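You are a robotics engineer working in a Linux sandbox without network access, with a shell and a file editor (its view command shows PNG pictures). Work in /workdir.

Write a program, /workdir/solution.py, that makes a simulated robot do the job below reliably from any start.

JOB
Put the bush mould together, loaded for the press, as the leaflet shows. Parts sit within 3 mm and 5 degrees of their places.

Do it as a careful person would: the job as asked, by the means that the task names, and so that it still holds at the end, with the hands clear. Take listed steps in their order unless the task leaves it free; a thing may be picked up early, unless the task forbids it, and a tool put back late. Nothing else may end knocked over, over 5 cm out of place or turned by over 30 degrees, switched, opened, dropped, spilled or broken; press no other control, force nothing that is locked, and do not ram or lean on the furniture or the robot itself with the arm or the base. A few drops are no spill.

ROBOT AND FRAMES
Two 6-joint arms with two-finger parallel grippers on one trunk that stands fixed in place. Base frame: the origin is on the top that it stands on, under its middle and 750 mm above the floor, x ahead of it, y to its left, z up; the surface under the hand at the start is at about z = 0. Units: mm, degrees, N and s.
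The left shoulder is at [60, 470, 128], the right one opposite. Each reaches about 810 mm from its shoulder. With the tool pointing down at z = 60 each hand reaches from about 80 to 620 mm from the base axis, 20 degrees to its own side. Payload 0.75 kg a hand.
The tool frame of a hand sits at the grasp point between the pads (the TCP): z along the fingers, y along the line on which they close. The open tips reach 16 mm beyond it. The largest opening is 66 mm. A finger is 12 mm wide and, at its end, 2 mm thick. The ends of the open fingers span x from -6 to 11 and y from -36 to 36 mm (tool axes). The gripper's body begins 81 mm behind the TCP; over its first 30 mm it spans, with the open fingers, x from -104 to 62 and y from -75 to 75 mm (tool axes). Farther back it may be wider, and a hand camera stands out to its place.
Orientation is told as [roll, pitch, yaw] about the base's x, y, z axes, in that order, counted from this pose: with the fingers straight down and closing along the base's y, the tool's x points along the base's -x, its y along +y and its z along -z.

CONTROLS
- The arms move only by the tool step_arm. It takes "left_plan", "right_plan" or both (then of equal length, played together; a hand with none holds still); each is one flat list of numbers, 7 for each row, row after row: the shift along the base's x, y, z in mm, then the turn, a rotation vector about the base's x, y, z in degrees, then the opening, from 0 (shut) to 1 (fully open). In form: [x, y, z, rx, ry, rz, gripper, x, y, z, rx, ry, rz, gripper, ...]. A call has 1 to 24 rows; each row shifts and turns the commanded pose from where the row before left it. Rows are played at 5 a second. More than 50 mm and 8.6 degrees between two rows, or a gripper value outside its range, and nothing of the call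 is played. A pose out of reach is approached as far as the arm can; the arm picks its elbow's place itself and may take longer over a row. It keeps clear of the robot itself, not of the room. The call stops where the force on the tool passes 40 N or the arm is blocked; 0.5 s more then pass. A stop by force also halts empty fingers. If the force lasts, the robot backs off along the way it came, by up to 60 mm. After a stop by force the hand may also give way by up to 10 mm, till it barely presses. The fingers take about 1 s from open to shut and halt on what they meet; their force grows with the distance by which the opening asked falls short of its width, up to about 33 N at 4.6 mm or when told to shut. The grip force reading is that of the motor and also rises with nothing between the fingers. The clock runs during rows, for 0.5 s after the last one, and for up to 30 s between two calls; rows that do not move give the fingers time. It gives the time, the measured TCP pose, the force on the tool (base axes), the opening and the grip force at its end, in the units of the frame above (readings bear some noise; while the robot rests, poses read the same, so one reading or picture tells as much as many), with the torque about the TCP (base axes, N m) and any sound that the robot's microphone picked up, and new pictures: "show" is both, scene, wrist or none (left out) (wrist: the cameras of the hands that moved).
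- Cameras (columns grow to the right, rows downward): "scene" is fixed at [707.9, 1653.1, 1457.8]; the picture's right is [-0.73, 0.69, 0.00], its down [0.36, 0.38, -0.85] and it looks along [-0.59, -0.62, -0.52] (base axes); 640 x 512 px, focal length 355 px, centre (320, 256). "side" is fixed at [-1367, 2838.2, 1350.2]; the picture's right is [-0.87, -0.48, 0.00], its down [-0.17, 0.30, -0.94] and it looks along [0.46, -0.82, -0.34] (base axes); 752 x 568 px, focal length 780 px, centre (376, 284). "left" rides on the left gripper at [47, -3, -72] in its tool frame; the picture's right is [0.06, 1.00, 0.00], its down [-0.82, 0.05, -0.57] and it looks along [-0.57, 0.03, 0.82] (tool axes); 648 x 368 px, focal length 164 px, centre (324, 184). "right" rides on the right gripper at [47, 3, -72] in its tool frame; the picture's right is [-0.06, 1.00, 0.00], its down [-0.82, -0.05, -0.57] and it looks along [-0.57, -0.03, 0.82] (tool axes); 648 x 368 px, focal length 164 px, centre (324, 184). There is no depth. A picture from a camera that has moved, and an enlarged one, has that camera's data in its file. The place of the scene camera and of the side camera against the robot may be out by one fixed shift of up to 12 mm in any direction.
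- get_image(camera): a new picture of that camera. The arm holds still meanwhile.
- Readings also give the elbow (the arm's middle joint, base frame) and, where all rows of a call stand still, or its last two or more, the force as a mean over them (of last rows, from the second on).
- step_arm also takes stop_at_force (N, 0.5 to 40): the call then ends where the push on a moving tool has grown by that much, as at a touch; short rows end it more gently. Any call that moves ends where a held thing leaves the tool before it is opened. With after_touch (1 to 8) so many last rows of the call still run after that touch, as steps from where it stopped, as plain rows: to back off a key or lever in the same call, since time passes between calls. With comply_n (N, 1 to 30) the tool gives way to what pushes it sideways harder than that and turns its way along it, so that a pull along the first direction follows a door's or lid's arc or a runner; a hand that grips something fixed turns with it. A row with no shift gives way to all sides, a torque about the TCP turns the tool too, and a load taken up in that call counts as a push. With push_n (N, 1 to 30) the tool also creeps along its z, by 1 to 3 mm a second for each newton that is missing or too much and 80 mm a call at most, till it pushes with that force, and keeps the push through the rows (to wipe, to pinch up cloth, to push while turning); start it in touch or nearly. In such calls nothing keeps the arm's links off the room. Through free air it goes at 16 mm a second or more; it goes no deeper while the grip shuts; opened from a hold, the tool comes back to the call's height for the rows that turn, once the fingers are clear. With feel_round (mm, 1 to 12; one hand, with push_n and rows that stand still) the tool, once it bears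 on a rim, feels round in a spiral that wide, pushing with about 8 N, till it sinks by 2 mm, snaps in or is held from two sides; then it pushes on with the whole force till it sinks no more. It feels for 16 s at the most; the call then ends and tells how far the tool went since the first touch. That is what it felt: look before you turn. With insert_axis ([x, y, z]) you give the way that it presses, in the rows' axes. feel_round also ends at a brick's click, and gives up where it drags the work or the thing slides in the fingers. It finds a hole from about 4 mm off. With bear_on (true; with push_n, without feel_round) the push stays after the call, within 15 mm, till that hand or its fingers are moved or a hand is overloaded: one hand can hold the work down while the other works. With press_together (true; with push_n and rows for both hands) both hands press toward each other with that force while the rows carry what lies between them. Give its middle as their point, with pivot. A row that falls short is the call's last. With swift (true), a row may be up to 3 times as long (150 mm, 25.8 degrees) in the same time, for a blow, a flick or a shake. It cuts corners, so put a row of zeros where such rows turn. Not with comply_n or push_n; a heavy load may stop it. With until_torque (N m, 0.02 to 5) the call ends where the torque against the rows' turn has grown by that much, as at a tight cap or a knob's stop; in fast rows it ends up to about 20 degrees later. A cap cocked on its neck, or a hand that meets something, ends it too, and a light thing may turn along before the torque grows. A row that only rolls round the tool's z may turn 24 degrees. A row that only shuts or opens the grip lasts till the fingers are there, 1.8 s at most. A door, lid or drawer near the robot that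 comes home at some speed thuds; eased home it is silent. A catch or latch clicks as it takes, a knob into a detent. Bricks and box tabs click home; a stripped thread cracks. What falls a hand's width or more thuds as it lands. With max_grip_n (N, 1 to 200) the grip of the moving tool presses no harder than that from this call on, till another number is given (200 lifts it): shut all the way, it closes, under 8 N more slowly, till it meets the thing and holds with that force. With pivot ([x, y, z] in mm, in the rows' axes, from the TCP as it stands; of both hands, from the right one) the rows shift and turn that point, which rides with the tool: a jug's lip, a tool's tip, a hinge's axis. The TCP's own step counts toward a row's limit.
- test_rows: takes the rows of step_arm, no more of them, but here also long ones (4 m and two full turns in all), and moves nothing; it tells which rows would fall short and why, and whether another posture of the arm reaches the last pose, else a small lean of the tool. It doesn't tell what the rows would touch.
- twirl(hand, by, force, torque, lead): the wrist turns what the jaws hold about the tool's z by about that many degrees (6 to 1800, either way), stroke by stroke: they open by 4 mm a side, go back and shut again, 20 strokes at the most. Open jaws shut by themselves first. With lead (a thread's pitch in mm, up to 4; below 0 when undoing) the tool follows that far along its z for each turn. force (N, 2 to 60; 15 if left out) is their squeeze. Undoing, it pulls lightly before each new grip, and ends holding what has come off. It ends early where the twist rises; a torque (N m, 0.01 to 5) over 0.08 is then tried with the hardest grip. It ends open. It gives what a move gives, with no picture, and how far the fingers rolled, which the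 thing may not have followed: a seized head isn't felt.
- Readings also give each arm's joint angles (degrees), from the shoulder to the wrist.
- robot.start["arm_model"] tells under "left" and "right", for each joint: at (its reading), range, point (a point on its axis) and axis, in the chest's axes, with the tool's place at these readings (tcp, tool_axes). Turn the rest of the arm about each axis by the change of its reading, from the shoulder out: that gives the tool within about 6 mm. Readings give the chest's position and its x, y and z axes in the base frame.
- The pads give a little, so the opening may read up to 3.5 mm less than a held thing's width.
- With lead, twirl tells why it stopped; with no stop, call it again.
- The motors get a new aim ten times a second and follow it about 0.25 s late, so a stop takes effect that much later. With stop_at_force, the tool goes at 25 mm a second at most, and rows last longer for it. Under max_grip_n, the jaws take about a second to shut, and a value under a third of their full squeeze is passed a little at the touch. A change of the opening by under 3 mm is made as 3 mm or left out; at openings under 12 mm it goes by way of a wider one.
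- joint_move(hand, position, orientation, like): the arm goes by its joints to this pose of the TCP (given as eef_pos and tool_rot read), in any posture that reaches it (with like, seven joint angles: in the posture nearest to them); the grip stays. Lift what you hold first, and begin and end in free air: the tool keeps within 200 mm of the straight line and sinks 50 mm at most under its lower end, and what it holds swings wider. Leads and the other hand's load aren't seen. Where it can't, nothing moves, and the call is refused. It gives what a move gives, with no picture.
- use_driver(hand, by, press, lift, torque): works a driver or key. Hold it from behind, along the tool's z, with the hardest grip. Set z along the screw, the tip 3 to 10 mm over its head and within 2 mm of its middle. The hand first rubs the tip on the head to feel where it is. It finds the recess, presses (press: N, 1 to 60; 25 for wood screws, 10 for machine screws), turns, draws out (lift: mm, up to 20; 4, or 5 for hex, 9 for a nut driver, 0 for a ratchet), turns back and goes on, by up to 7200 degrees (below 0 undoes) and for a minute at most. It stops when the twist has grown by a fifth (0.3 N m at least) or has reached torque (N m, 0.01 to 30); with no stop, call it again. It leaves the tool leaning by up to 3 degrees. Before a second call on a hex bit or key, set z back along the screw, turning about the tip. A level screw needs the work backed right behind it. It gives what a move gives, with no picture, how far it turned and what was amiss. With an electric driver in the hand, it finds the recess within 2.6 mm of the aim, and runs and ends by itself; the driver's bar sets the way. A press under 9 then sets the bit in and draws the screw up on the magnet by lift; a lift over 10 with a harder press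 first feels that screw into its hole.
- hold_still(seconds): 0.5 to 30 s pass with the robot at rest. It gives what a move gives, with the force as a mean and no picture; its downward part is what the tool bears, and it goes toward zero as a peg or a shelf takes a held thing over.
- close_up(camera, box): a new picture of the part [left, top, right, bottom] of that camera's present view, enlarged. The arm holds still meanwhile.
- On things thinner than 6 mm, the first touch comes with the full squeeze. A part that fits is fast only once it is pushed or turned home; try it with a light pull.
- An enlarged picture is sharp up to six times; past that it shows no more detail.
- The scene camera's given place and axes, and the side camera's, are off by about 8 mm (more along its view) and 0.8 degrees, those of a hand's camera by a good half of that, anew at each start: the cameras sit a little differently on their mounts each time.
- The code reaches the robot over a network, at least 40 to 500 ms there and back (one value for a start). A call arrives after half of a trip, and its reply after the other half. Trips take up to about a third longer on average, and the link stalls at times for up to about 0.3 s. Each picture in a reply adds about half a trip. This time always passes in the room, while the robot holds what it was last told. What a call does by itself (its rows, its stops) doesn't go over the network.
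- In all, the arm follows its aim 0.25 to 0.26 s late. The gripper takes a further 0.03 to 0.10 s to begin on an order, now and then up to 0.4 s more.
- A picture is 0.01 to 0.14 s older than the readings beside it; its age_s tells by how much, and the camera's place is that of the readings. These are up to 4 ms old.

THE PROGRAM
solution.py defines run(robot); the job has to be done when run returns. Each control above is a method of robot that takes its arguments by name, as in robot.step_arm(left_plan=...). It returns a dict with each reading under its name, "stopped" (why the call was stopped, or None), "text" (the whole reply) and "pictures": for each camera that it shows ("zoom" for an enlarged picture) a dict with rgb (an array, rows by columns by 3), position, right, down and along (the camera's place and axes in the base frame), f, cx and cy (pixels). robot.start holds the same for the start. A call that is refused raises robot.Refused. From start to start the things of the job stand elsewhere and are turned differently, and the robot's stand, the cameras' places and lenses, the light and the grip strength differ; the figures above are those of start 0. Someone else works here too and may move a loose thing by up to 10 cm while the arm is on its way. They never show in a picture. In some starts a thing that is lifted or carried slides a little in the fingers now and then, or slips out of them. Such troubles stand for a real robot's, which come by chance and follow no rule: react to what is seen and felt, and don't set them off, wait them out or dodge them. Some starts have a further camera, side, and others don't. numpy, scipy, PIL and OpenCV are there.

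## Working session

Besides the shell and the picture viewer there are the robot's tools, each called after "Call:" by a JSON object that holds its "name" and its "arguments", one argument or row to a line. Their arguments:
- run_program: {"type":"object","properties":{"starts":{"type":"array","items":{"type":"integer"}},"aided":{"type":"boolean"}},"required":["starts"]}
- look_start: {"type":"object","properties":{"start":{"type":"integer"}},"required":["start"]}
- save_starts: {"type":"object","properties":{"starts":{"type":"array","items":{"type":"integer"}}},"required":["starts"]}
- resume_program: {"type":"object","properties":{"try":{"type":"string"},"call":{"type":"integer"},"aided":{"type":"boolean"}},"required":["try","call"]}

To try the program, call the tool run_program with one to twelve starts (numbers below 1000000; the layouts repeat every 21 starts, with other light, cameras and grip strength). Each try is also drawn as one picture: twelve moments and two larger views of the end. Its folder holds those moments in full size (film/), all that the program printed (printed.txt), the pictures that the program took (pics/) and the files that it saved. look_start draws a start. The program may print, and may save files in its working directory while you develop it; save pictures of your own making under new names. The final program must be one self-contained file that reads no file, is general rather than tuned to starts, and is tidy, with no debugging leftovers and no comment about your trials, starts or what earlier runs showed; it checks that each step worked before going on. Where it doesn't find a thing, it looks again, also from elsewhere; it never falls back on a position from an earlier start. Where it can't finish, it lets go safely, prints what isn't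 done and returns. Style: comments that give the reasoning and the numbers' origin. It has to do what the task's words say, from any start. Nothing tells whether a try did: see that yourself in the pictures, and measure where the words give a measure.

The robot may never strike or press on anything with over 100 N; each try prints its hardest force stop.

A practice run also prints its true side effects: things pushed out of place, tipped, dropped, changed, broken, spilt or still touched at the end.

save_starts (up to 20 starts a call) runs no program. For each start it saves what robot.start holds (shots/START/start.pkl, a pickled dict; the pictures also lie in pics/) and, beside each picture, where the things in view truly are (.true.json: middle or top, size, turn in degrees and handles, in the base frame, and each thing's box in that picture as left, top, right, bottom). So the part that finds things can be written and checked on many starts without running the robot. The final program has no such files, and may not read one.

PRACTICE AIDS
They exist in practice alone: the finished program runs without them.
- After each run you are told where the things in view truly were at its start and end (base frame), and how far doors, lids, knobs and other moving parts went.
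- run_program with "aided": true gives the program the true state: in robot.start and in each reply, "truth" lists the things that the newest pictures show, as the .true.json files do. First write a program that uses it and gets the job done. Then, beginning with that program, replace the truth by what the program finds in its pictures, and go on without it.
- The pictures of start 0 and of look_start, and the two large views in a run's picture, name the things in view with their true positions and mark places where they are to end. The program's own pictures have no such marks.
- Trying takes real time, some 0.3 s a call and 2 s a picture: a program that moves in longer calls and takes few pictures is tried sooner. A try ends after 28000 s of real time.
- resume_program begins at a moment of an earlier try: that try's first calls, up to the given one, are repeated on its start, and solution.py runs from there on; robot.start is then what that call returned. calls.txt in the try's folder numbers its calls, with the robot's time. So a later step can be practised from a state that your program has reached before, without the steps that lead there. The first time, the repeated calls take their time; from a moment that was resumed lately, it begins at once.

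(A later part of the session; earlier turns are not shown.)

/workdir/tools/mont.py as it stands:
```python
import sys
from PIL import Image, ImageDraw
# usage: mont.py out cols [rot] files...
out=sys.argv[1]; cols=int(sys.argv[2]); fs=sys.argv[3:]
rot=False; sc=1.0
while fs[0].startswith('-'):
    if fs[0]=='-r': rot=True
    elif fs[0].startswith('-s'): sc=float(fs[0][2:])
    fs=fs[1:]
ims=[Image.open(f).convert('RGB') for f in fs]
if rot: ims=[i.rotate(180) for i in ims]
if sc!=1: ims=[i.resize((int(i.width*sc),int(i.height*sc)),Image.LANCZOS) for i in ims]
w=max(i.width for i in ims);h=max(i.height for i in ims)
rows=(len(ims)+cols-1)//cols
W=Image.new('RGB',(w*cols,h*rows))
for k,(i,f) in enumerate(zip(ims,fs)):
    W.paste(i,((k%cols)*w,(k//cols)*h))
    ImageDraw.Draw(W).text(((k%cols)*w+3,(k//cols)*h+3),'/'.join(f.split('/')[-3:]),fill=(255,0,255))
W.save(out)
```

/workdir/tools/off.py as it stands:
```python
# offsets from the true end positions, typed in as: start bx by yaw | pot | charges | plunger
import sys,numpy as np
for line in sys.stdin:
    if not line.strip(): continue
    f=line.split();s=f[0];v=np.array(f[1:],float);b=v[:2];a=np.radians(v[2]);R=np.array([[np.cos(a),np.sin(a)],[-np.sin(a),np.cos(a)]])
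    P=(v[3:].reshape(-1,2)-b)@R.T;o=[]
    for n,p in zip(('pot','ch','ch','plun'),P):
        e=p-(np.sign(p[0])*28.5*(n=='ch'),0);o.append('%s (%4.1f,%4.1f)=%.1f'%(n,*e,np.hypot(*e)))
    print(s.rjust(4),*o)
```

Call:
{"name": "run_program", "arguments": {
  "starts": [700,701,702,703,704,705,706,707,708,709,710,711]
}}

```text
start 700: the program ran to its end; ended at 968 s after 536 calls; force stops 0; side effects: none; picture: runs/078_start700/film.png
truly, at the start (base frame, mm): mould base middle [300.0, 21.0, 12.0], turned -92.0 degrees; guide pin middle [401.0, 90.0, 50.0], turned -86.0 degrees; guide pin middle [415.0, -118.0, 50.0], turned -86.0 degrees; core pin middle [470.0, -78.0, 20.0], turned 100.0 degrees; inner tube middle [336.0, 172.0, 12.0], turned 128.0 degrees; outer shell middle [154.0, -38.0, 12.0], turned -180.0 degrees; core pin middle [581.0, -304.0, 20.0], turned 165.0 degrees; inner tube middle [426.0, 140.0, 12.0], turned 152.0 degrees; outer shell middle [193.0, 55.0, 12.0], turned -102.0 degrees; core pin middle [247.0, -125.0, 20.0], turned 105.0 degrees; inner tube middle [189.0, 144.0, 12.0], turned 111.0 degrees; outer shell middle [303.0, 244.0, 12.0], turned 76.0 degrees; cavity plate middle [65.0, -144.0, 12.0], turned -20.0 degrees; pot plate middle [310.0, -289.0, 10.0], turned -82.0 degrees; rubber charge middle [192.0, 217.0, 6.0], turned -174.0 degrees; rubber charge middle [419.0, 310.0, 6.0], turned -150.0 degrees
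truly, at the end (base frame, mm): mould base middle [300.0, 21.0, 12.0], turned -92.0 degrees; guide pin middle [303.0, 107.0, 51.0], turned -83.0 degrees; guide pin middle [296.0, -65.0, 51.0], turned -72.0 degrees; core pin middle [298.0, -26.0, 27.0], turned -23.0 degrees; inner tube middle [300.0, 21.0, 36.0], turned 156.0 degrees; outer shell middle [298.0, -26.0, 36.0], turned -174.0 degrees; core pin middle [302.0, 68.0, 27.0], turned -168.0 degrees; inner tube middle [302.0, 68.0, 36.0], turned 150.0 degrees; outer shell middle [300.0, 21.0, 36.0], turned -92.0 degrees; core pin middle [300.0, 21.0, 27.0], turned 118.0 degrees; inner tube middle [298.0, -26.0, 36.0], turned 90.0 degrees; outer shell middle [302.0, 68.0, 36.0], turned 20.0 degrees; cavity plate middle [300.0, 21.0, 36.0], turned -92.0 degrees; pot plate middle [299.0, 21.0, 58.0], turned -92.0 degrees; rubber charge middle [301.0, 49.0, 58.0], turned 88.0 degrees; rubber charge middle [298.0, -7.0, 58.0], turned -92.0 degrees
The core pin came to rest 15 mm above its place; aiming again.
The mould is together and loaded.

start 701: the program ran to its end; ended at 1266 s after 642 calls; force stops 0; side effects: none; picture: runs/078_start701/film.png
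truly, at the start (base frame, mm): mould base middle [297.0, -31.0, 12.0], turned -90.0 degrees; guide pin middle [451.0, 74.0, 50.0], turned -96.0 degrees; guide pin middle [429.0, -133.0, 50.0], turned -96.0 degrees; core pin middle [377.0, -129.0, 20.0], turned 142.0 degrees; inner tube middle [221.0, 106.0, 12.0], turned -82.0 degrees; outer shell middle [444.0, 147.0, 12.0], turned -70.0 degrees; core pin middle [192.0, -21.0, 20.0], turned -118.0 degrees; inner tube middle [105.0, 168.0, 12.0], turned 46.0 degrees; outer shell middle [372.0, 177.0, 12.0], turned 4.0 degrees; core pin middle [112.0, -41.0, 20.0], turned 146.0 degrees; inner tube middle [191.0, 286.0, 12.0], turned -14.0 degrees; outer shell middle [125.0, 340.0, 12.0], turned -68.0 degrees; cavity plate middle [119.0, -243.0, 12.0], turned -11.0 degrees; pot plate middle [294.0, -304.0, 10.0], turned -91.0 degrees; rubber charge middle [542.0, 269.0, 6.0], turned 98.0 degrees; rubber charge middle [146.0, 37.0, 6.0], turned -64.0 degrees
truly, at the end (base frame, mm): mould base middle [297.0, -31.0, 12.0], turned -90.0 degrees; guide pin middle [296.0, 55.0, 51.0], turned -101.0 degrees; guide pin middle [298.0, -117.0, 51.0], turned -78.0 degrees; core pin middle [297.0, -31.0, 27.0], turned 160.0 degrees; inner tube middle [297.0, -31.0, 36.0], turned -80.0 degrees; outer shell middle [297.0, -31.0, 36.0], turned -105.0 degrees; core pin middle [297.0, -78.0, 27.0], turned -101.0 degrees; inner tube middle [298.0, -77.0, 36.0], turned 32.0 degrees; outer shell middle [297.0, -78.0, 36.0], turned -32.0 degrees; core pin middle [297.0, 16.0, 27.0], turned -51.0 degrees; inner tube middle [297.0, 16.0, 36.0], turned -59.0 degrees; outer shell middle [296.0, 16.0, 36.0], turned 96.0 degrees;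 cavity plate middle [297.0, -31.0, 36.0], turned -90.0 degrees; pot plate middle [297.0, -30.0, 58.0], turned -90.0 degrees; rubber charge middle [297.0, -1.0, 58.0], turned 91.0 degrees; rubber charge middle [297.0, -58.0, 58.0], turned -89.0 degrees
The inner tube came to rest 30 mm above its place; aiming again.
The inner tube came to rest 32 mm above its place; aiming again.
Trying again: the cavity plate isn't where it was.
The mould is together and loaded.

start 702: the program ran to its end; ended at 949 s after 548 calls; force stops 0; side effects: none; picture: runs/078_start702/film.png
truly, at the start (base frame, mm): mould base middle [230.0, -73.0, 12.0], turned -82.0 degrees; guide pin middle [348.0, 32.0, 50.0], turned -87.0 degrees; guide pin middle [360.0, -175.0, 50.0], turned -87.0 degrees; core pin middle [315.0, 244.0, 20.0], turned 143.0 degrees; inner tube middle [413.0, -79.0, 12.0], turned -169.0 degrees; outer shell middle [134.0, 40.0, 12.0], turned 82.0 degrees; core pin middle [222.0, -264.0, 20.0], turned 49.0 degrees; outer shell middle [409.0, 263.0, 12.0], turned 7.0 degrees; core pin middle [208.0, -217.0, 20.0], turned 130.0 degrees; inner tube middle [86.0, -6.0, 12.0], turned -37.0 degrees; outer shell middle [216.0, 185.0, 12.0], turned -112.0 degrees; cavity plate middle [69.0, -206.0, 12.0], turned -76.0 degrees; pot plate middle [287.0, -335.0, 10.0], turned -90.0 degrees; rubber charge middle [346.0, 113.0, 6.0], turned -36.0 degrees; rubber charge middle [400.0, 192.0, 6.0], turned -70.0 degrees; plunger plate middle [380.0, -366.0, 11.0], turned -100.0 degrees
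truly, at the end (base frame, mm): mould base middle [230.0, -73.0, 12.0], turned -82.0 degrees; guide pin middle [218.0, 12.0, 51.0], turned -94.0 degrees; guide pin middle [241.0, -159.0, 51.0], turned -71.0 degrees; core pin middle [236.0, -120.0, 27.0], turned 78.0 degrees; inner tube middle [236.0, -120.0, 36.0], turned 125.0 degrees; outer shell middle [236.0, -119.0, 36.0], turned 54.0 degrees; core pin middle [230.0, -73.0, 27.0], turned 74.0 degrees; inner tube middle [230.0, -73.0, 36.0], turned 31.0 degrees; outer shell middle [223.0, -26.0, 36.0], turned -49.0 degrees; core pin middle [224.0, -27.0, 27.0], turned 154.0 degrees; inner tube middle [224.0, -26.0, 36.0], turned -73.0 degrees; outer shell middle [230.0, -73.0, 36.0], turned 98.0 degrees; cavity plate middle [230.0, -73.0, 36.0], turned -82.0 degrees; pot plate middle [230.0, -74.0, 58.0], turned -82.0 degrees; rubber charge middle [233.0, -102.0, 58.0], turned -83.0 degrees; rubber charge middle [226.0, -46.0, 58.0], turned -82.0 degrees
The mould is together and loaded.

start 703: the program ran to its end; ended at 1030 s after 525 calls; force stops 0; side effects: none; picture: runs/078_start703/film.png
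truly, at the start (base frame, mm): mould base middle [253.0, 23.0, 12.0], turned -102.0 degrees; guide pin middle [412.0, 86.0, 50.0], turned -92.0 degrees; guide pin middle [406.0, -121.0, 50.0], turned -92.0 degrees; core pin middle [463.0, 272.0, 20.0], turned -66.0 degrees; inner tube middle [380.0, 196.0, 12.0], turned -156.0 degrees; outer shell middle [94.0, 101.0, 12.0], turned -31.0 degrees; core pin middle [397.0, -179.0, 20.0], turned -55.0 degrees; inner tube middle [303.0, 399.0, 12.0], turned -144.0 degrees; outer shell middle [120.0, 31.0, 12.0], turned 11.0 degrees; core pin middle [62.0, -37.0, 20.0], turned -179.0 degrees; inner tube middle [207.0, 345.0, 12.0], turned 160.0 degrees; outer shell middle [307.0, 219.0, 12.0], turned 22.0 degrees; cavity plate middle [199.0, -228.0, 12.0], turned -99.0 degrees; pot plate middle [39.0, -187.0, 10.0], turned 115.0 degrees; rubber charge middle [60.0, 186.0, 6.0], turned 157.0 degrees; rubber charge middle [228.0, 195.0, 6.0], turned -70.0 degrees
truly, at the end (base frame, mm): mould base middle [253.0, 23.0, 12.0], turned -102.0 degrees; guide pin middle [271.0, 107.0, 51.0], turned -95.0 degrees; guide pin middle [235.0, -62.0, 51.0], turned -70.0 degrees; inner tube middle [263.0, 69.0, 36.0], turned 138.0 degrees; outer shell middle [253.0, 23.0, 36.0], turned -15.0 degrees; inner tube middle [253.0, 23.0, 36.0], turned 158.0 degrees; outer shell middle [243.0, -24.0, 36.0], turned 18.0 degrees; inner tube middle [243.0, -23.0, 36.0], turned -77.0 degrees; outer shell middle [263.0, 68.0, 36.0], turned -34.0 degrees; cavity plate middle [253.0, 22.0, 36.0], turned -102.0 degrees; pot plate middle [253.0, 22.0, 58.0], turned 78.0 degrees; rubber charge middle [247.0, -5.0, 58.0], turned 78.0 degrees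; rubber charge middle [259.0, 50.0, 58.0], turned -101.0 degrees; plunger plate middle [253.0, 22.0, 75.0], turned 78.0 degrees; set button middle [251.0, 407.0, 6.0], turned -80.0 degrees; set button middle [185.0, 407.0, 6.0], turned -40.0 degrees
The mould is together and loaded.

start 704: the program ran to its end; ended at 935 s after 529 calls; force stops 0; side effects: none; picture: runs/078_start704/film.png
truly, at the start (base frame, mm): mould base middle [230.0, 26.0, 12.0], turned -97.0 degrees; guide pin middle [379.0, 126.0, 50.0], turned -86.0 degrees; guide pin middle [395.0, -82.0, 50.0], turned -86.0 degrees; core pin middle [155.0, 216.0, 20.0], turned 63.0 degrees; inner tube middle [143.0, 113.0, 12.0], turned -164.0 degrees; outer shell middle [273.0, 317.0, 12.0], turned 161.0 degrees; core pin middle [311.0, 13.0, 20.0], turned 118.0 degrees; inner tube middle [207.0, 182.0, 12.0], turned 165.0 degrees; outer shell middle [422.0, 383.0, 12.0], turned 50.0 degrees; core pin middle [541.0, -277.0, 20.0], turned 75.0 degrees; inner tube middle [401.0, 229.0, 12.0], turned 86.0 degrees; outer shell middle [323.0, 219.0, 12.0], turned 54.0 degrees; cavity plate middle [172.0, -283.0, 12.0], turned 162.0 degrees; pot plate middle [119.0, -48.0, 10.0], turned -90.0 degrees; rubber charge middle [28.0, 139.0, 6.0], turned 118.0 degrees; rubber charge middle [3.0, 218.0, 6.0], turned -112.0 degrees
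truly, at the end (base frame, mm): mould base middle [230.0, 26.0, 12.0], turned -97.0 degrees; guide pin middle [239.0, 112.0, 51.0], turned -103.0 degrees; guide pin middle [220.0, -59.0, 51.0], turned -67.0 degrees; outer shell middle [224.0, -21.0, 36.0], turned 99.0 degrees; inner tube middle [230.0, 26.0, 36.0], turned 158.0 degrees; outer shell middle [229.0, 26.0, 36.0], turned -1.0 degrees; inner tube middle [224.0, -20.0, 36.0], turned 17.0 degrees; outer shell middle [235.0, 73.0, 36.0], turned 7.0 degrees; cavity plate middle [230.0, 26.0, 36.0], turned -97.0 degrees; pot plate middle [230.0, 26.0, 58.0], turned -97.0 degrees; rubber charge middle [234.0, 55.0, 58.0], turned 83.0 degrees; rubber charge middle [226.0, -2.0, 58.0], turned -96.0 degrees; plunger plate middle [229.0, 26.0, 75.0], turned -97.0 degrees; set button middle [251.0, 407.0, 6.0], turned -80.0 degrees; set button middle [185.0, 407.0, 6.0], turned -40.0 degrees; set button middle [251.0, 471.0, 6.0], turned -105.0 degrees
The mould is together and loaded.

start 705: the program ran to its end; ended at 1006 s after 608 calls; force stops 0; side effects: none; picture: runs/078_start705/film.png
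truly, at the start (base frame, mm): mould base middle [290.0, 20.0, 12.0], turned -90.0 degrees; guide pin middle [449.0, 129.0, 50.0], turned -91.0 degrees; guide pin middle [444.0, -79.0, 50.0], turned -91.0 degrees; core pin middle [504.0, -219.0, 20.0], turned 152.0 degrees; inner tube middle [148.0, 129.0, 12.0], turned 174.0 degrees; outer shell middle [169.0, 24.0, 12.0], turned 49.0 degrees; core pin middle [50.0, 182.0, 20.0], turned 77.0 degrees; inner tube middle [379.0, 30.0, 12.0], turned 86.0 degrees; outer shell middle [350.0, 194.0, 12.0], turned -15.0 degrees; core pin middle [68.0, -158.0, 20.0], turned -89.0 degrees; inner tube middle [208.0, 223.0, 12.0], turned -130.0 degrees; outer shell middle [247.0, 330.0, 12.0], turned 73.0 degrees; cavity plate middle [236.0, -230.0, 12.0], turned 93.0 degrees; pot plate middle [325.0, -263.0, 10.0], turned -84.0 degrees; rubber charge middle [360.0, 276.0, 6.0], turned 172.0 degrees; rubber charge middle [511.0, 328.0, 6.0], turned 150.0 degrees
truly, at the end (base frame, mm): mould base middle [290.0, 20.0, 12.0], turned -90.0 degrees; guide pin middle [290.0, -66.0, 51.0], turned -132.0 degrees; guide pin middle [290.0, 106.0, 51.0], turned -62.0 degrees; core pin middle [290.0, 67.0, 27.0], turned 167.0 degrees; outer shell middle [290.0, -27.0, 36.0], turned 59.0 degrees; inner tube middle [290.0, 67.0, 36.0], turned 57.0 degrees; outer shell middle [290.0, 20.0, 36.0], turned -25.0 degrees; inner tube middle [290.0, 20.0, 36.0], turned -130.0 degrees; outer shell middle [290.0, 67.0, 36.0], turned 15.0 degrees; cavity plate middle [290.0, 20.0, 36.0], turned -90.0 degrees; pot plate middle [290.0, 20.0, 58.0], turned -90.0 degrees; rubber charge middle [291.0, 48.0, 58.0], turned 90.0 degrees; plunger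 plate middle [289.0, 19.0, 75.0], turned -90.0 degrees; set button middle [235.0, 407.0, 6.0], turned -40.0 degrees; set button middle [301.0, 407.0, 6.0], turned -80.0 degrees; set button middle [235.0, 471.0, 6.0], turned -65.0 degrees
The guide pin came to rest 26 mm above its place; aiming again.
The guide pin came to rest 11 mm above its place; aiming again.
The mould is together and loaded.

start 706: the program ran to its end; ended at 1015 s after 566 calls; force stops 0; side effects: none; picture: runs/078_start706/film.png
truly, at the start (base frame, mm): mould base middle [250.0, 16.0, 12.0], turned -93.0 degrees; guide pin middle [365.0, 124.0, 50.0], turned -90.0 degrees; guide pin middle [365.0, -84.0, 50.0], turned -90.0 degrees; core pin middle [289.0, -127.0, 20.0], turned -14.0 degrees; outer shell middle [95.0, -57.0, 12.0], turned -35.0 degrees; inner tube middle [369.0, 176.0, 12.0], turned -98.0 degrees; outer shell middle [110.0, 321.0, 12.0], turned 152.0 degrees; core pin middle [419.0, 27.0, 20.0], turned 174.0 degrees; inner tube middle [303.0, 334.0, 12.0], turned -56.0 degrees; outer shell middle [378.0, 352.0, 12.0], turned 26.0 degrees; cavity plate middle [65.0, -241.0, 12.0], turned 155.0 degrees; pot plate middle [260.0, -276.0, 10.0], turned -80.0 degrees; rubber charge middle [289.0, 277.0, 6.0], turned -36.0 degrees; rubber charge middle [85.0, 189.0, 6.0], turned -44.0 degrees; plunger plate middle [440.0, -326.0, 11.0], turned 170.0 degrees; pin block middle [365.0, 20.0, 10.0], turned -90.0 degrees
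truly, at the end (base frame, mm): mould base middle [250.0, 16.0, 12.0], turned -93.0 degrees; guide pin middle [254.0, 102.0, 51.0], turned -104.0 degrees; guide pin middle [245.0, -70.0, 51.0], turned -88.0 degrees; core pin middle [252.0, 63.0, 27.0], turned 11.0 degrees; outer shell middle [250.0, 15.0, 36.0], turned -21.0 degrees; core pin middle [250.0, 16.0, 27.0], turned 146.0 degrees; inner tube middle [250.0, 16.0, 36.0], turned -76.0 degrees; outer shell middle [252.0, 62.0, 36.0], turned 167.0 degrees; core pin middle [248.0, -31.0, 27.0], turned 123.0 degrees; inner tube middle [247.0, -30.0, 36.0], turned -118.0 degrees; outer shell middle [247.0, -31.0, 36.0], turned -55.0 degrees; cavity plate middle [250.0, 16.0, 36.0], turned 87.0 degrees; pot plate middle [250.0, 15.0, 58.0], turned -93.0 degrees; rubber charge middle [248.0, -13.0, 58.0], turned -93.0 degrees; rubber charge middle [252.0, 44.0, 58.0], turned -93.0 degrees; plunger plate middle [250.0, 16.0, 75.0], turned -93.0 degrees
Trying again: the rubber charge isn't where it was.
The mould is together and loaded.

start 707: the program ran to its end; ended at 1020 s after 563 calls; force stops 0; side effects: none; picture: runs/078_start707/film.png
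truly, at the start (base frame, mm): mould base middle [240.0, 20.0, 12.0], turned -90.0 degrees; guide pin middle [365.0, 124.0, 50.0], turned -90.0 degrees; guide pin middle [365.0, -84.0, 50.0], turned -90.0 degrees; core pin middle [107.0, -9.0, 20.0], turned 73.0 degrees; inner tube middle [421.0, 38.0, 12.0], turned -56.0 degrees; outer shell middle [209.0, 335.0, 12.0], turned 154.0 degrees; core pin middle [312.0, 95.0, 20.0], turned -136.0 degrees; inner tube middle [424.0, 137.0, 12.0], turned 84.0 degrees; outer shell middle [404.0, 342.0, 12.0], turned -168.0 degrees; core pin middle [100.0, -122.0, 20.0], turned -149.0 degrees; inner tube middle [148.0, 148.0, 12.0], turned -162.0 degrees; outer shell middle [205.0, 255.0, 12.0], turned 159.0 degrees; cavity plate middle [193.0, -230.0, 12.0], turned -88.0 degrees; pot plate middle [296.0, -226.0, 10.0], turned -83.0 degrees; rubber charge middle [96.0, 295.0, 6.0], turned -156.0 degrees; rubber charge middle [283.0, 252.0, 6.0], turned 24.0 degrees
truly, at the end (base frame, mm): mould base middle [240.0, 20.0, 12.0], turned -90.0 degrees; guide pin middle [240.0, 106.0, 51.0], turned -124.0 degrees; guide pin middle [240.0, -66.0, 51.0], turned -79.0 degrees; core pin middle [240.0, 67.0, 27.0], turned 31.0 degrees; inner tube middle [240.0, 66.0, 36.0], turned 18.0 degrees; outer shell middle [240.0, -28.0, 36.0], turned 107.0 degrees; core pin middle [240.0, -27.0, 27.0], turned -166.0 degrees; inner tube middle [240.0, 20.0, 36.0], turned 174.0 degrees; outer shell middle [240.0, 66.0, 36.0], turned 135.0 degrees; core pin middle [240.0, 20.0, 27.0], turned -164.0 degrees; inner tube middle [240.0, -27.0, 36.0], turned -173.0 degrees; outer shell middle [240.0, 19.0, 36.0], turned 150.0 degrees; cavity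 plate middle [240.0, 19.0, 36.0], turned -90.0 degrees; pot plate middle [240.0, 20.0, 58.0], turned -90.0 degrees; rubber charge middle [240.0, 48.0, 58.0], turned 90.0 degrees; rubber charge middle [241.0, -9.0, 58.0], turned -90.0 degrees
Trying again: the left arm was stopped: stopped in row 6 (left hand): the held thing left the tool; the commanded pose is now the measured one.
Trying again: the fingers stand 0.0 mm apart, so they don't hold the guide pin.
The mould is together and loaded.

start 708: the program ran to its end; ended at 916 s after 556 calls; force stops 0; side effects: none; picture: runs/078_start708/film.png
truly, at the start (base frame, mm): mould base middle [249.0, 9.0, 12.0], turned -86.0 degrees; guide pin middle [365.0, 124.0, 50.0], turned -90.0 degrees; guide pin middle [365.0, -84.0, 50.0], turned -90.0 degrees; core pin middle [331.0, 41.0, 20.0], turned 37.0 degrees; inner tube middle [287.0, 187.0, 12.0], turned -94.0 degrees; outer shell middle [226.0, 237.0, 12.0], turned -107.0 degrees; core pin middle [454.0, -304.0, 20.0], turned 125.0 degrees; inner tube middle [346.0, 257.0, 12.0], turned 110.0 degrees; outer shell middle [230.0, 329.0, 12.0], turned -43.0 degrees; core pin middle [429.0, -70.0, 20.0], turned -102.0 degrees; inner tube middle [239.0, 154.0, 12.0], turned -92.0 degrees; outer shell middle [124.0, 236.0, 12.0], turned 59.0 degrees; cavity plate middle [63.0, -217.0, 12.0], turned -86.0 degrees; pot plate middle [228.0, -241.0, 10.0], turned -113.0 degrees; rubber charge middle [95.0, 25.0, 6.0], turned 38.0 degrees; rubber charge middle [130.0, 95.0, 6.0], turned 40.0 degrees
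truly, at the end (base frame, mm): mould base middle [249.0, 9.0, 12.0], turned -86.0 degrees; guide pin middle [244.0, 94.0, 51.0], turned -98.0 degrees; guide pin middle [255.0, -77.0, 51.0], turned -79.0 degrees; core pin middle [252.0, -38.0, 27.0], turned 12.0 degrees; inner tube middle [253.0, -37.0, 36.0], turned -134.0 degrees; outer shell middle [247.0, 55.0, 36.0], turned -149.0 degrees; core pin middle [249.0, 9.0, 27.0], turned 172.0 degrees; inner tube middle [249.0, 10.0, 36.0], turned 92.0 degrees; outer shell middle [249.0, 9.0, 36.0], turned -58.0 degrees; core pin middle [246.0, 56.0, 27.0], turned -52.0 degrees; inner tube middle [246.0, 56.0, 36.0], turned -101.0 degrees; outer shell middle [253.0, -38.0, 36.0], turned 39.0 degrees; cavity plate middle [249.0, 9.0, 36.0], turned -86.0 degrees; pot plate middle [249.0, 8.0, 58.0], turned -86.0 degrees; rubber charge middle [247.0, 36.0, 58.0], turned 93.0 degrees; rubber charge middle [251.0, -20.0, 58.0], turned 94.0 degrees
The mould is together and loaded.

start 709: the program ran to its end; ended at 1000 s after 575 calls; force stops 0; side effects: none; picture: runs/078_start709/film.png
truly, at the start (base frame, mm): mould base middle [305.0, -27.0, 12.0], turned -84.0 degrees; guide pin middle [415.0, 74.0, 50.0], turned -90.0 degrees; guide pin middle [415.0, -134.0, 50.0], turned -90.0 degrees; core pin middle [106.0, -45.0, 20.0], turned 160.0 degrees; inner tube middle [37.0, 71.0, 12.0], turned 42.0 degrees; outer shell middle [256.0, 170.0, 12.0], turned 106.0 degrees; core pin middle [363.0, -170.0, 20.0], turned 0.0 degrees; inner tube middle [219.0, -32.0, 12.0], turned -142.0 degrees; outer shell middle [174.0, 26.0, 12.0], turned 145.0 degrees; core pin middle [322.0,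 148.0, 20.0], turned -74.0 degrees; inner tube middle [482.0, 316.0, 12.0], turned -179.0 degrees; outer shell middle [313.0, 269.0, 12.0], turned 78.0 degrees; cavity plate middle [99.0, -223.0, 12.0], turned 3.0 degrees; pot plate middle [296.0, -309.0, 10.0], turned -102.0 degrees; rubber charge middle [434.0, 234.0, 6.0], turned -102.0 degrees; rubber charge middle [153.0, 322.0, 6.0], turned -89.0 degrees
truly, at the end (base frame, mm): mould base middle [305.0, -27.0, 12.0], turned -84.0 degrees; guide pin middle [297.0, 58.0, 51.0], turned -109.0 degrees; guide pin middle [314.0, -113.0, 51.0], turned -95.0 degrees; outer shell middle [306.0, -27.0, 36.0], turned 96.0 degrees; inner tube middle [310.0, -74.0, 36.0], turned -135.0 degrees; outer shell middle [310.0, -74.0, 36.0], turned 158.0 degrees; core pin middle [310.0, -74.0, 27.0], turned -117.0 degrees; inner tube middle [305.0, -27.0, 36.0], turned 126.0 degrees; outer shell middle [301.0, 20.0, 36.0], turned 30.0 degrees; cavity plate middle [306.0, -27.0, 36.0], turned -84.0 degrees; pot plate middle [306.0, -28.0, 58.0], turned -84.0 degrees; rubber charge middle [309.0, -56.0, 58.0], turned -85.0 degrees; rubber charge middle [303.0, 1.0, 58.0], turned -84.0 degrees; plunger plate middle [306.0, -28.0, 75.0], turned -84.0 degrees; set button middle [235.0, 357.0, 6.0], turned -40.0 degrees; set button middle [235.0, 421.0, 6.0], turned -65.0 degrees
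Trying again: the cavity plate isn't where it was.
The mould is together and loaded.

start 710: the program ran to its end; ended at 1136 s after 630 calls; force stops 0; side effects: none; picture: runs/078_start710/film.png
truly, at the start (base frame, mm): mould base middle [272.0, -2.0, 12.0], turned -93.0 degrees; guide pin middle [425.0, 82.0, 50.0], turned -89.0 degrees; guide pin middle [429.0, -126.0, 50.0], turned -89.0 degrees; core pin middle [211.0, -141.0, 20.0], turned -35.0 degrees; inner tube middle [302.0, 295.0, 12.0], turned 56.0 degrees; outer shell middle [144.0, 219.0, 12.0], turned 142.0 degrees; core pin middle [476.0, 24.0, 20.0], turned 98.0 degrees; inner tube middle [466.0, 291.0, 12.0], turned 53.0 degrees; outer shell middle [381.0, 339.0, 12.0], turned 105.0 degrees; core pin middle [366.0, 15.0, 20.0], turned -23.0 degrees; inner tube middle [321.0, 201.0, 12.0], turned -83.0 degrees; outer shell middle [107.0, 314.0, 12.0], turned -65.0 degrees; cavity plate middle [92.0, -208.0, 12.0], turned -88.0 degrees; pot plate middle [328.0, -308.0, 10.0], turned -79.0 degrees; rubber charge middle [161.0, 96.0, 6.0], turned 128.0 degrees; rubber charge middle [418.0, 163.0, 6.0], turned 138.0 degrees
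truly, at the end (base frame, mm): mould base middle [272.0, -2.0, 12.0], turned -93.0 degrees; guide pin middle [277.0, 84.0, 51.0], turned -84.0 degrees; guide pin middle [267.0, -88.0, 51.0], turned -72.0 degrees; core pin middle [272.0, -2.0, 27.0], turned -37.0 degrees; inner tube middle [269.0, -49.0, 36.0], turned -9.0 degrees; outer shell middle [271.0, -2.0, 36.0], turned 148.0 degrees; core pin middle [275.0, 45.0, 27.0], turned -126.0 degrees; outer shell middle [269.0, -49.0, 36.0], turned 37.0 degrees; core pin middle [269.0, -49.0, 27.0], turned -71.0 degrees; inner tube middle [272.0, -2.0, 36.0], turned -108.0 degrees; outer shell middle [274.0, 45.0, 36.0], turned -57.0 degrees; cavity plate middle [272.0, -2.0, 36.0], turned -93.0 degrees; pot plate middle [272.0, -2.0, 58.0], turned -93.0 degrees; rubber charge middle [274.0, 27.0, 58.0], turned 87.0 degrees; rubber charge middle [270.0, -32.0, 58.0], turned 86.0 degrees; plunger plate middle [272.0, -2.0, 75.0], turned -94.0 degrees
Trying again: the left arm was stopped: stopped in row 5 (left hand): the held thing left the tool; the commanded pose is now the measured one.
Trying again: the fingers stand 0.0 mm apart, so they don't hold the guide pin.
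Trying again: the cavity plate isn't where it was.
The mould is together and loaded.

start 711: the program ran to its end; ended at 974 s after 540 calls; force stops 0; side effects: none; picture: runs/078_start711/film.png
truly, at the start (base frame, mm): mould base middle [310.0, -5.0, 12.0], turned -88.0 degrees; guide pin middle [406.0, 77.0, 50.0], turned -80.0 degrees; guide pin middle [441.0, -128.0, 50.0], turned -80.0 degrees; core pin middle [428.0, 256.0, 20.0], turned -6.0 degrees; inner tube middle [280.0, 242.0, 12.0], turned 132.0 degrees; outer shell middle [197.0, -104.0, 12.0], turned -167.0 degrees; core pin middle [478.0, 161.0, 20.0], turned -158.0 degrees; inner tube middle [317.0, 138.0, 12.0], turned -72.0 degrees; outer shell middle [370.0, 146.0, 12.0], turned -105.0 degrees; core pin middle [231.0, 61.0, 20.0], turned -146.0 degrees; inner tube middle [376.0, 288.0, 12.0], turned -146.0 degrees; outer shell middle [208.0, 217.0, 12.0], turned 12.0 degrees; cavity plate middle [140.0, -288.0, 12.0], turned -157.0 degrees; pot plate middle [319.0, -282.0, 10.0], turned -103.0 degrees; rubber charge middle [154.0, -2.0, 6.0], turned 156.0 degrees; rubber charge middle [135.0, 109.0, 6.0], turned 16.0 degrees
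truly, at the end (base frame, mm): mould base middle [310.0, -5.0, 12.0], turned -88.0 degrees; guide pin middle [307.0, 81.0, 51.0], turned -94.0 degrees; guide pin middle [313.0, -91.0, 51.0], turned -59.0 degrees; core pin middle [310.0, -5.0, 27.0], turned -24.0 degrees; inner tube middle [310.0, -5.0, 36.0], turned 118.0 degrees; outer shell middle [312.0, -51.0, 36.0], turned -153.0 degrees; core pin middle [308.0, 42.0, 27.0], turned 147.0 degrees; inner tube middle [308.0, 42.0, 36.0], turned 94.0 degrees; outer shell middle [308.0, 43.0, 36.0], turned -102.0 degrees; core pin middle [312.0, -52.0, 27.0], turned 52.0 degrees; inner tube middle [312.0, -52.0, 36.0], turned 161.0 degrees; outer shell middle [310.0, -4.0, 36.0], turned 8.0 degrees; cavity plate middle [310.0, -5.0, 36.0], turned -88.0 degrees; pot plate middle [310.0, -5.0, 58.0], turned -88.0 degrees; rubber charge middle [311.0, -33.0, 58.0], turned -88.0 degrees; rubber charge middle [309.0, 23.0, 58.0], turned 92.0 degrees
The mould is together and loaded.
```

```bash
cd /workdir; python3 tools/off.py <<'E'
700 300 21 -92 299 21 301 49 298 -7
701 297 -31 -90 297 -30 297 -1 297 -58
702 230 -73 -82 230 -74 233 -102 226 -46
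703 253 23 -102 253 22 247 -5 259 50 253 22
704 230 26 -97 230 26 234 55 226 -2 229 26
705 290 20 -90 290 20 291 48 291 48 289 19
706 250 16 -93 250 15 248 -13 252 44 250 16
707 240 20 -90 240 20 240 48 241 -9
708 249 9 -86 249 8 247 36 251 -20
709 305 -27 -84 306 -28 309 -56 303 1 306 -28
710 272 -2 -93 272 -2 274 27 270 -32 272 -2
711 310 -5 -88 310 -5 311 -33 309 23
E
fs=""; for s in 700 701 702 703 704 705 706 707 708 709 710 711; do fs="$fs $(ls runs/078_start$s/pics/*.png | tail -1)"; done; python3 tools/mont.py /tmp/v.png 3 -s0.75 $fs; echo $fs
```

```text
 700 pot ( 0.0,-1.0)=1.0 ch ( 0.5, 0.0)=0.5 ch (-0.4,-1.0)=1.1
 701 pot (-1.0, 0.0)=1.0 ch (-1.5, 0.0)=1.5 ch (-1.5,-0.0)=1.5
 702 pot ( 1.0,-0.1)=1.0 ch ( 0.6,-1.1)=1.2 ch ( 1.2,-0.2)=1.2
 703 pot ( 1.0, 0.2)=1.0 ch ( 0.1,-0.0)=0.1 ch ( 0.8, 0.3)=0.9 plun ( 1.0, 0.2)=1.0
 704 pot ( 0.0, 0.0)=0.0 ch (-0.8, 0.4)=0.9 ch (-0.2,-0.6)=0.6 plun ( 0.1,-1.0)=1.0
 705 pot ( 0.0, 0.0)=0.0 ch ( 0.5, 1.0)=1.1 ch ( 0.5, 1.0)=1.1 plun ( 1.0,-1.0)=1.4
 706 pot ( 1.0, 0.1)=1.0 ch ( 0.6,-0.5)=0.7 ch ( 0.4, 0.5)=0.7 plun ( 0.0, 0.0)=0.0
 707 pot ( 0.0, 0.0)=0.0 ch ( 0.5, 0.0)=0.5 ch ( 0.5, 1.0)=1.1
 708 pot ( 1.0,-0.1)=1.0 ch ( 1.4,-0.1)=1.4 ch ( 0.6,-0.0)=0.6
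 709 pot ( 1.1, 0.9)=1.4 ch ( 0.8, 0.9)=1.2 ch ( 0.4, 0.9)=1.0 plun ( 1.1, 0.9)=1.4
 710 pot ( 0.0, 0.0)=0.0 ch (-0.6, 0.5)=0.7 ch ( 1.6,-0.4)=1.6 plun ( 0.0, 0.0)=0.0
 711 pot ( 0.0, 0.0)=0.0 ch (-0.5, 0.0)=0.5 ch ( 0.5,-0.0)=0.5
runs/078_start700/pics/583_zoom.png runs/078_start701/pics/695_zoom.png runs/078_start702/pics/596_zoom.png runs/078_start703/pics/575_zoom.png runs/078_start704/pics/576_zoom.png runs/078_start705/pics/657_zoom.png runs/078_start706/pics/614_zoom.png runs/078_start707/pics/610_zoom.png runs/078_start708/pics/604_zoom.png runs/078_start709/pics/623_zoom.png runs/078_start710/pics/679_zoom.png runs/078_start711/pics/588_zoom.png
```

View /tmp/v.png

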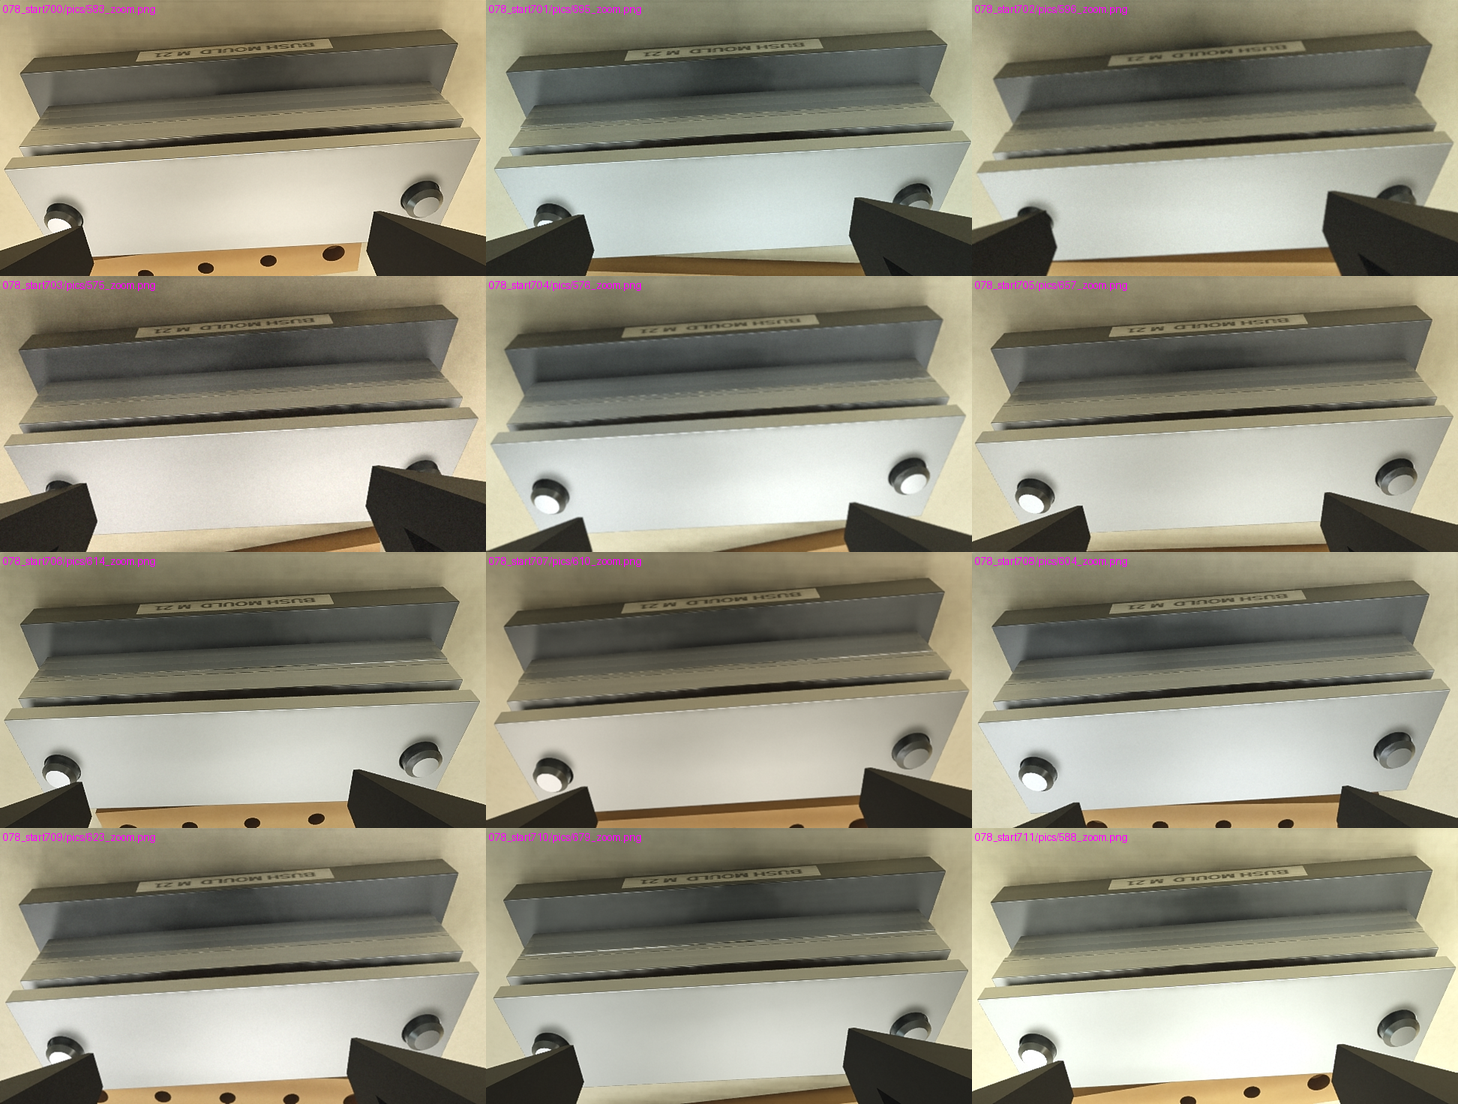

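```bash
cd /workdir; cat /tmp/pk.py; ls runs/078_start705; ls runs/078_start705/pics | tail -120 | head -60; tail -5 runs/078_start705/calls.txt
```

```text
import sys,glob,json,numpy as np
from PIL import Image
run=sys.argv[1]; P=np.array([float(x) for x in sys.argv[2:5]]); lo,hi=int(sys.argv[5]),int(sys.argv[6]); out=[]
for f in sorted(glob.glob('/workdir/runs/%s/pics/*.json'%run)):
    n=int(f.split('/')[-1].split('_')[0])
    if not lo<=n<=hi or 'true' in f: continue
    c=json.load(open(f)); 
    try: d=P-np.array(c['position']); z=d@np.array(c['along']); u=c['cx']+c['f']*(d@np.array(c['right']))/z; v=c['cy']+c['f']*(d@np.array(c['down']))/z
    except Exception as e: print(c.keys()); break
    im=Image.open(f[:-4]+'png')
    if z>0 and 40<u<im.width-40 and 40<v<im.height-40:
        r=c['f']*75/z; out.append((z,n,im.crop((u-r,v-r,u+r,v+r)).resize((300,300))))
out=sorted(out,key=lambda x:x[0])[:4]; M=Image.new('RGB',(300*len(out),300))
for i,o in enumerate(out): M.paste(o[2],(300*i,0))
print([o[1] for o in out]); M.save('/tmp/v.png')
calls.txt
film
film.png
pics
printed.txt
solution.py
342_zoom.json
342_zoom.png
354_zoom.json
354_zoom.png
367_zoom.json
367_zoom.png
369_zoom.json
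369_zoom.png
378_zoom.json
378_zoom.png
391_zoom.json
391_zoom.png
394_zoom.json
394_zoom.png
404_right.json
404_right.png
419_right.json
419_right.png
422_right.json
422_right.png
424_right.json
424_right.png
426_right.json
426_right.png
428_right.json
428_right.png
430_right.json
430_right.png
432_right.json
432_right.png
434_right.json
434_right.png
436_right.json
436_right.png
438_right.json
438_right.png
440_right.json
440_right.png
442_right.json
442_right.png
444_right.json
444_right.png
446_right.json
446_right.png
448_right.json
448_right.png
454_zoom.json
454_zoom.png
455_zoom.json
455_zoom.png
458_zoom.json
458_zoom.png
466_zoom.json
466_zoom.png
482_zoom.json
482_zoom.png
485_zoom.json
485_zoom.png
495_zoom.json
495_zoom.png
604 996.6 s close_up
605 997.5 s close_up
606 1002.9 s step_arm
607 1004.5 s step_arm
608 1006.2 s step_arm
```

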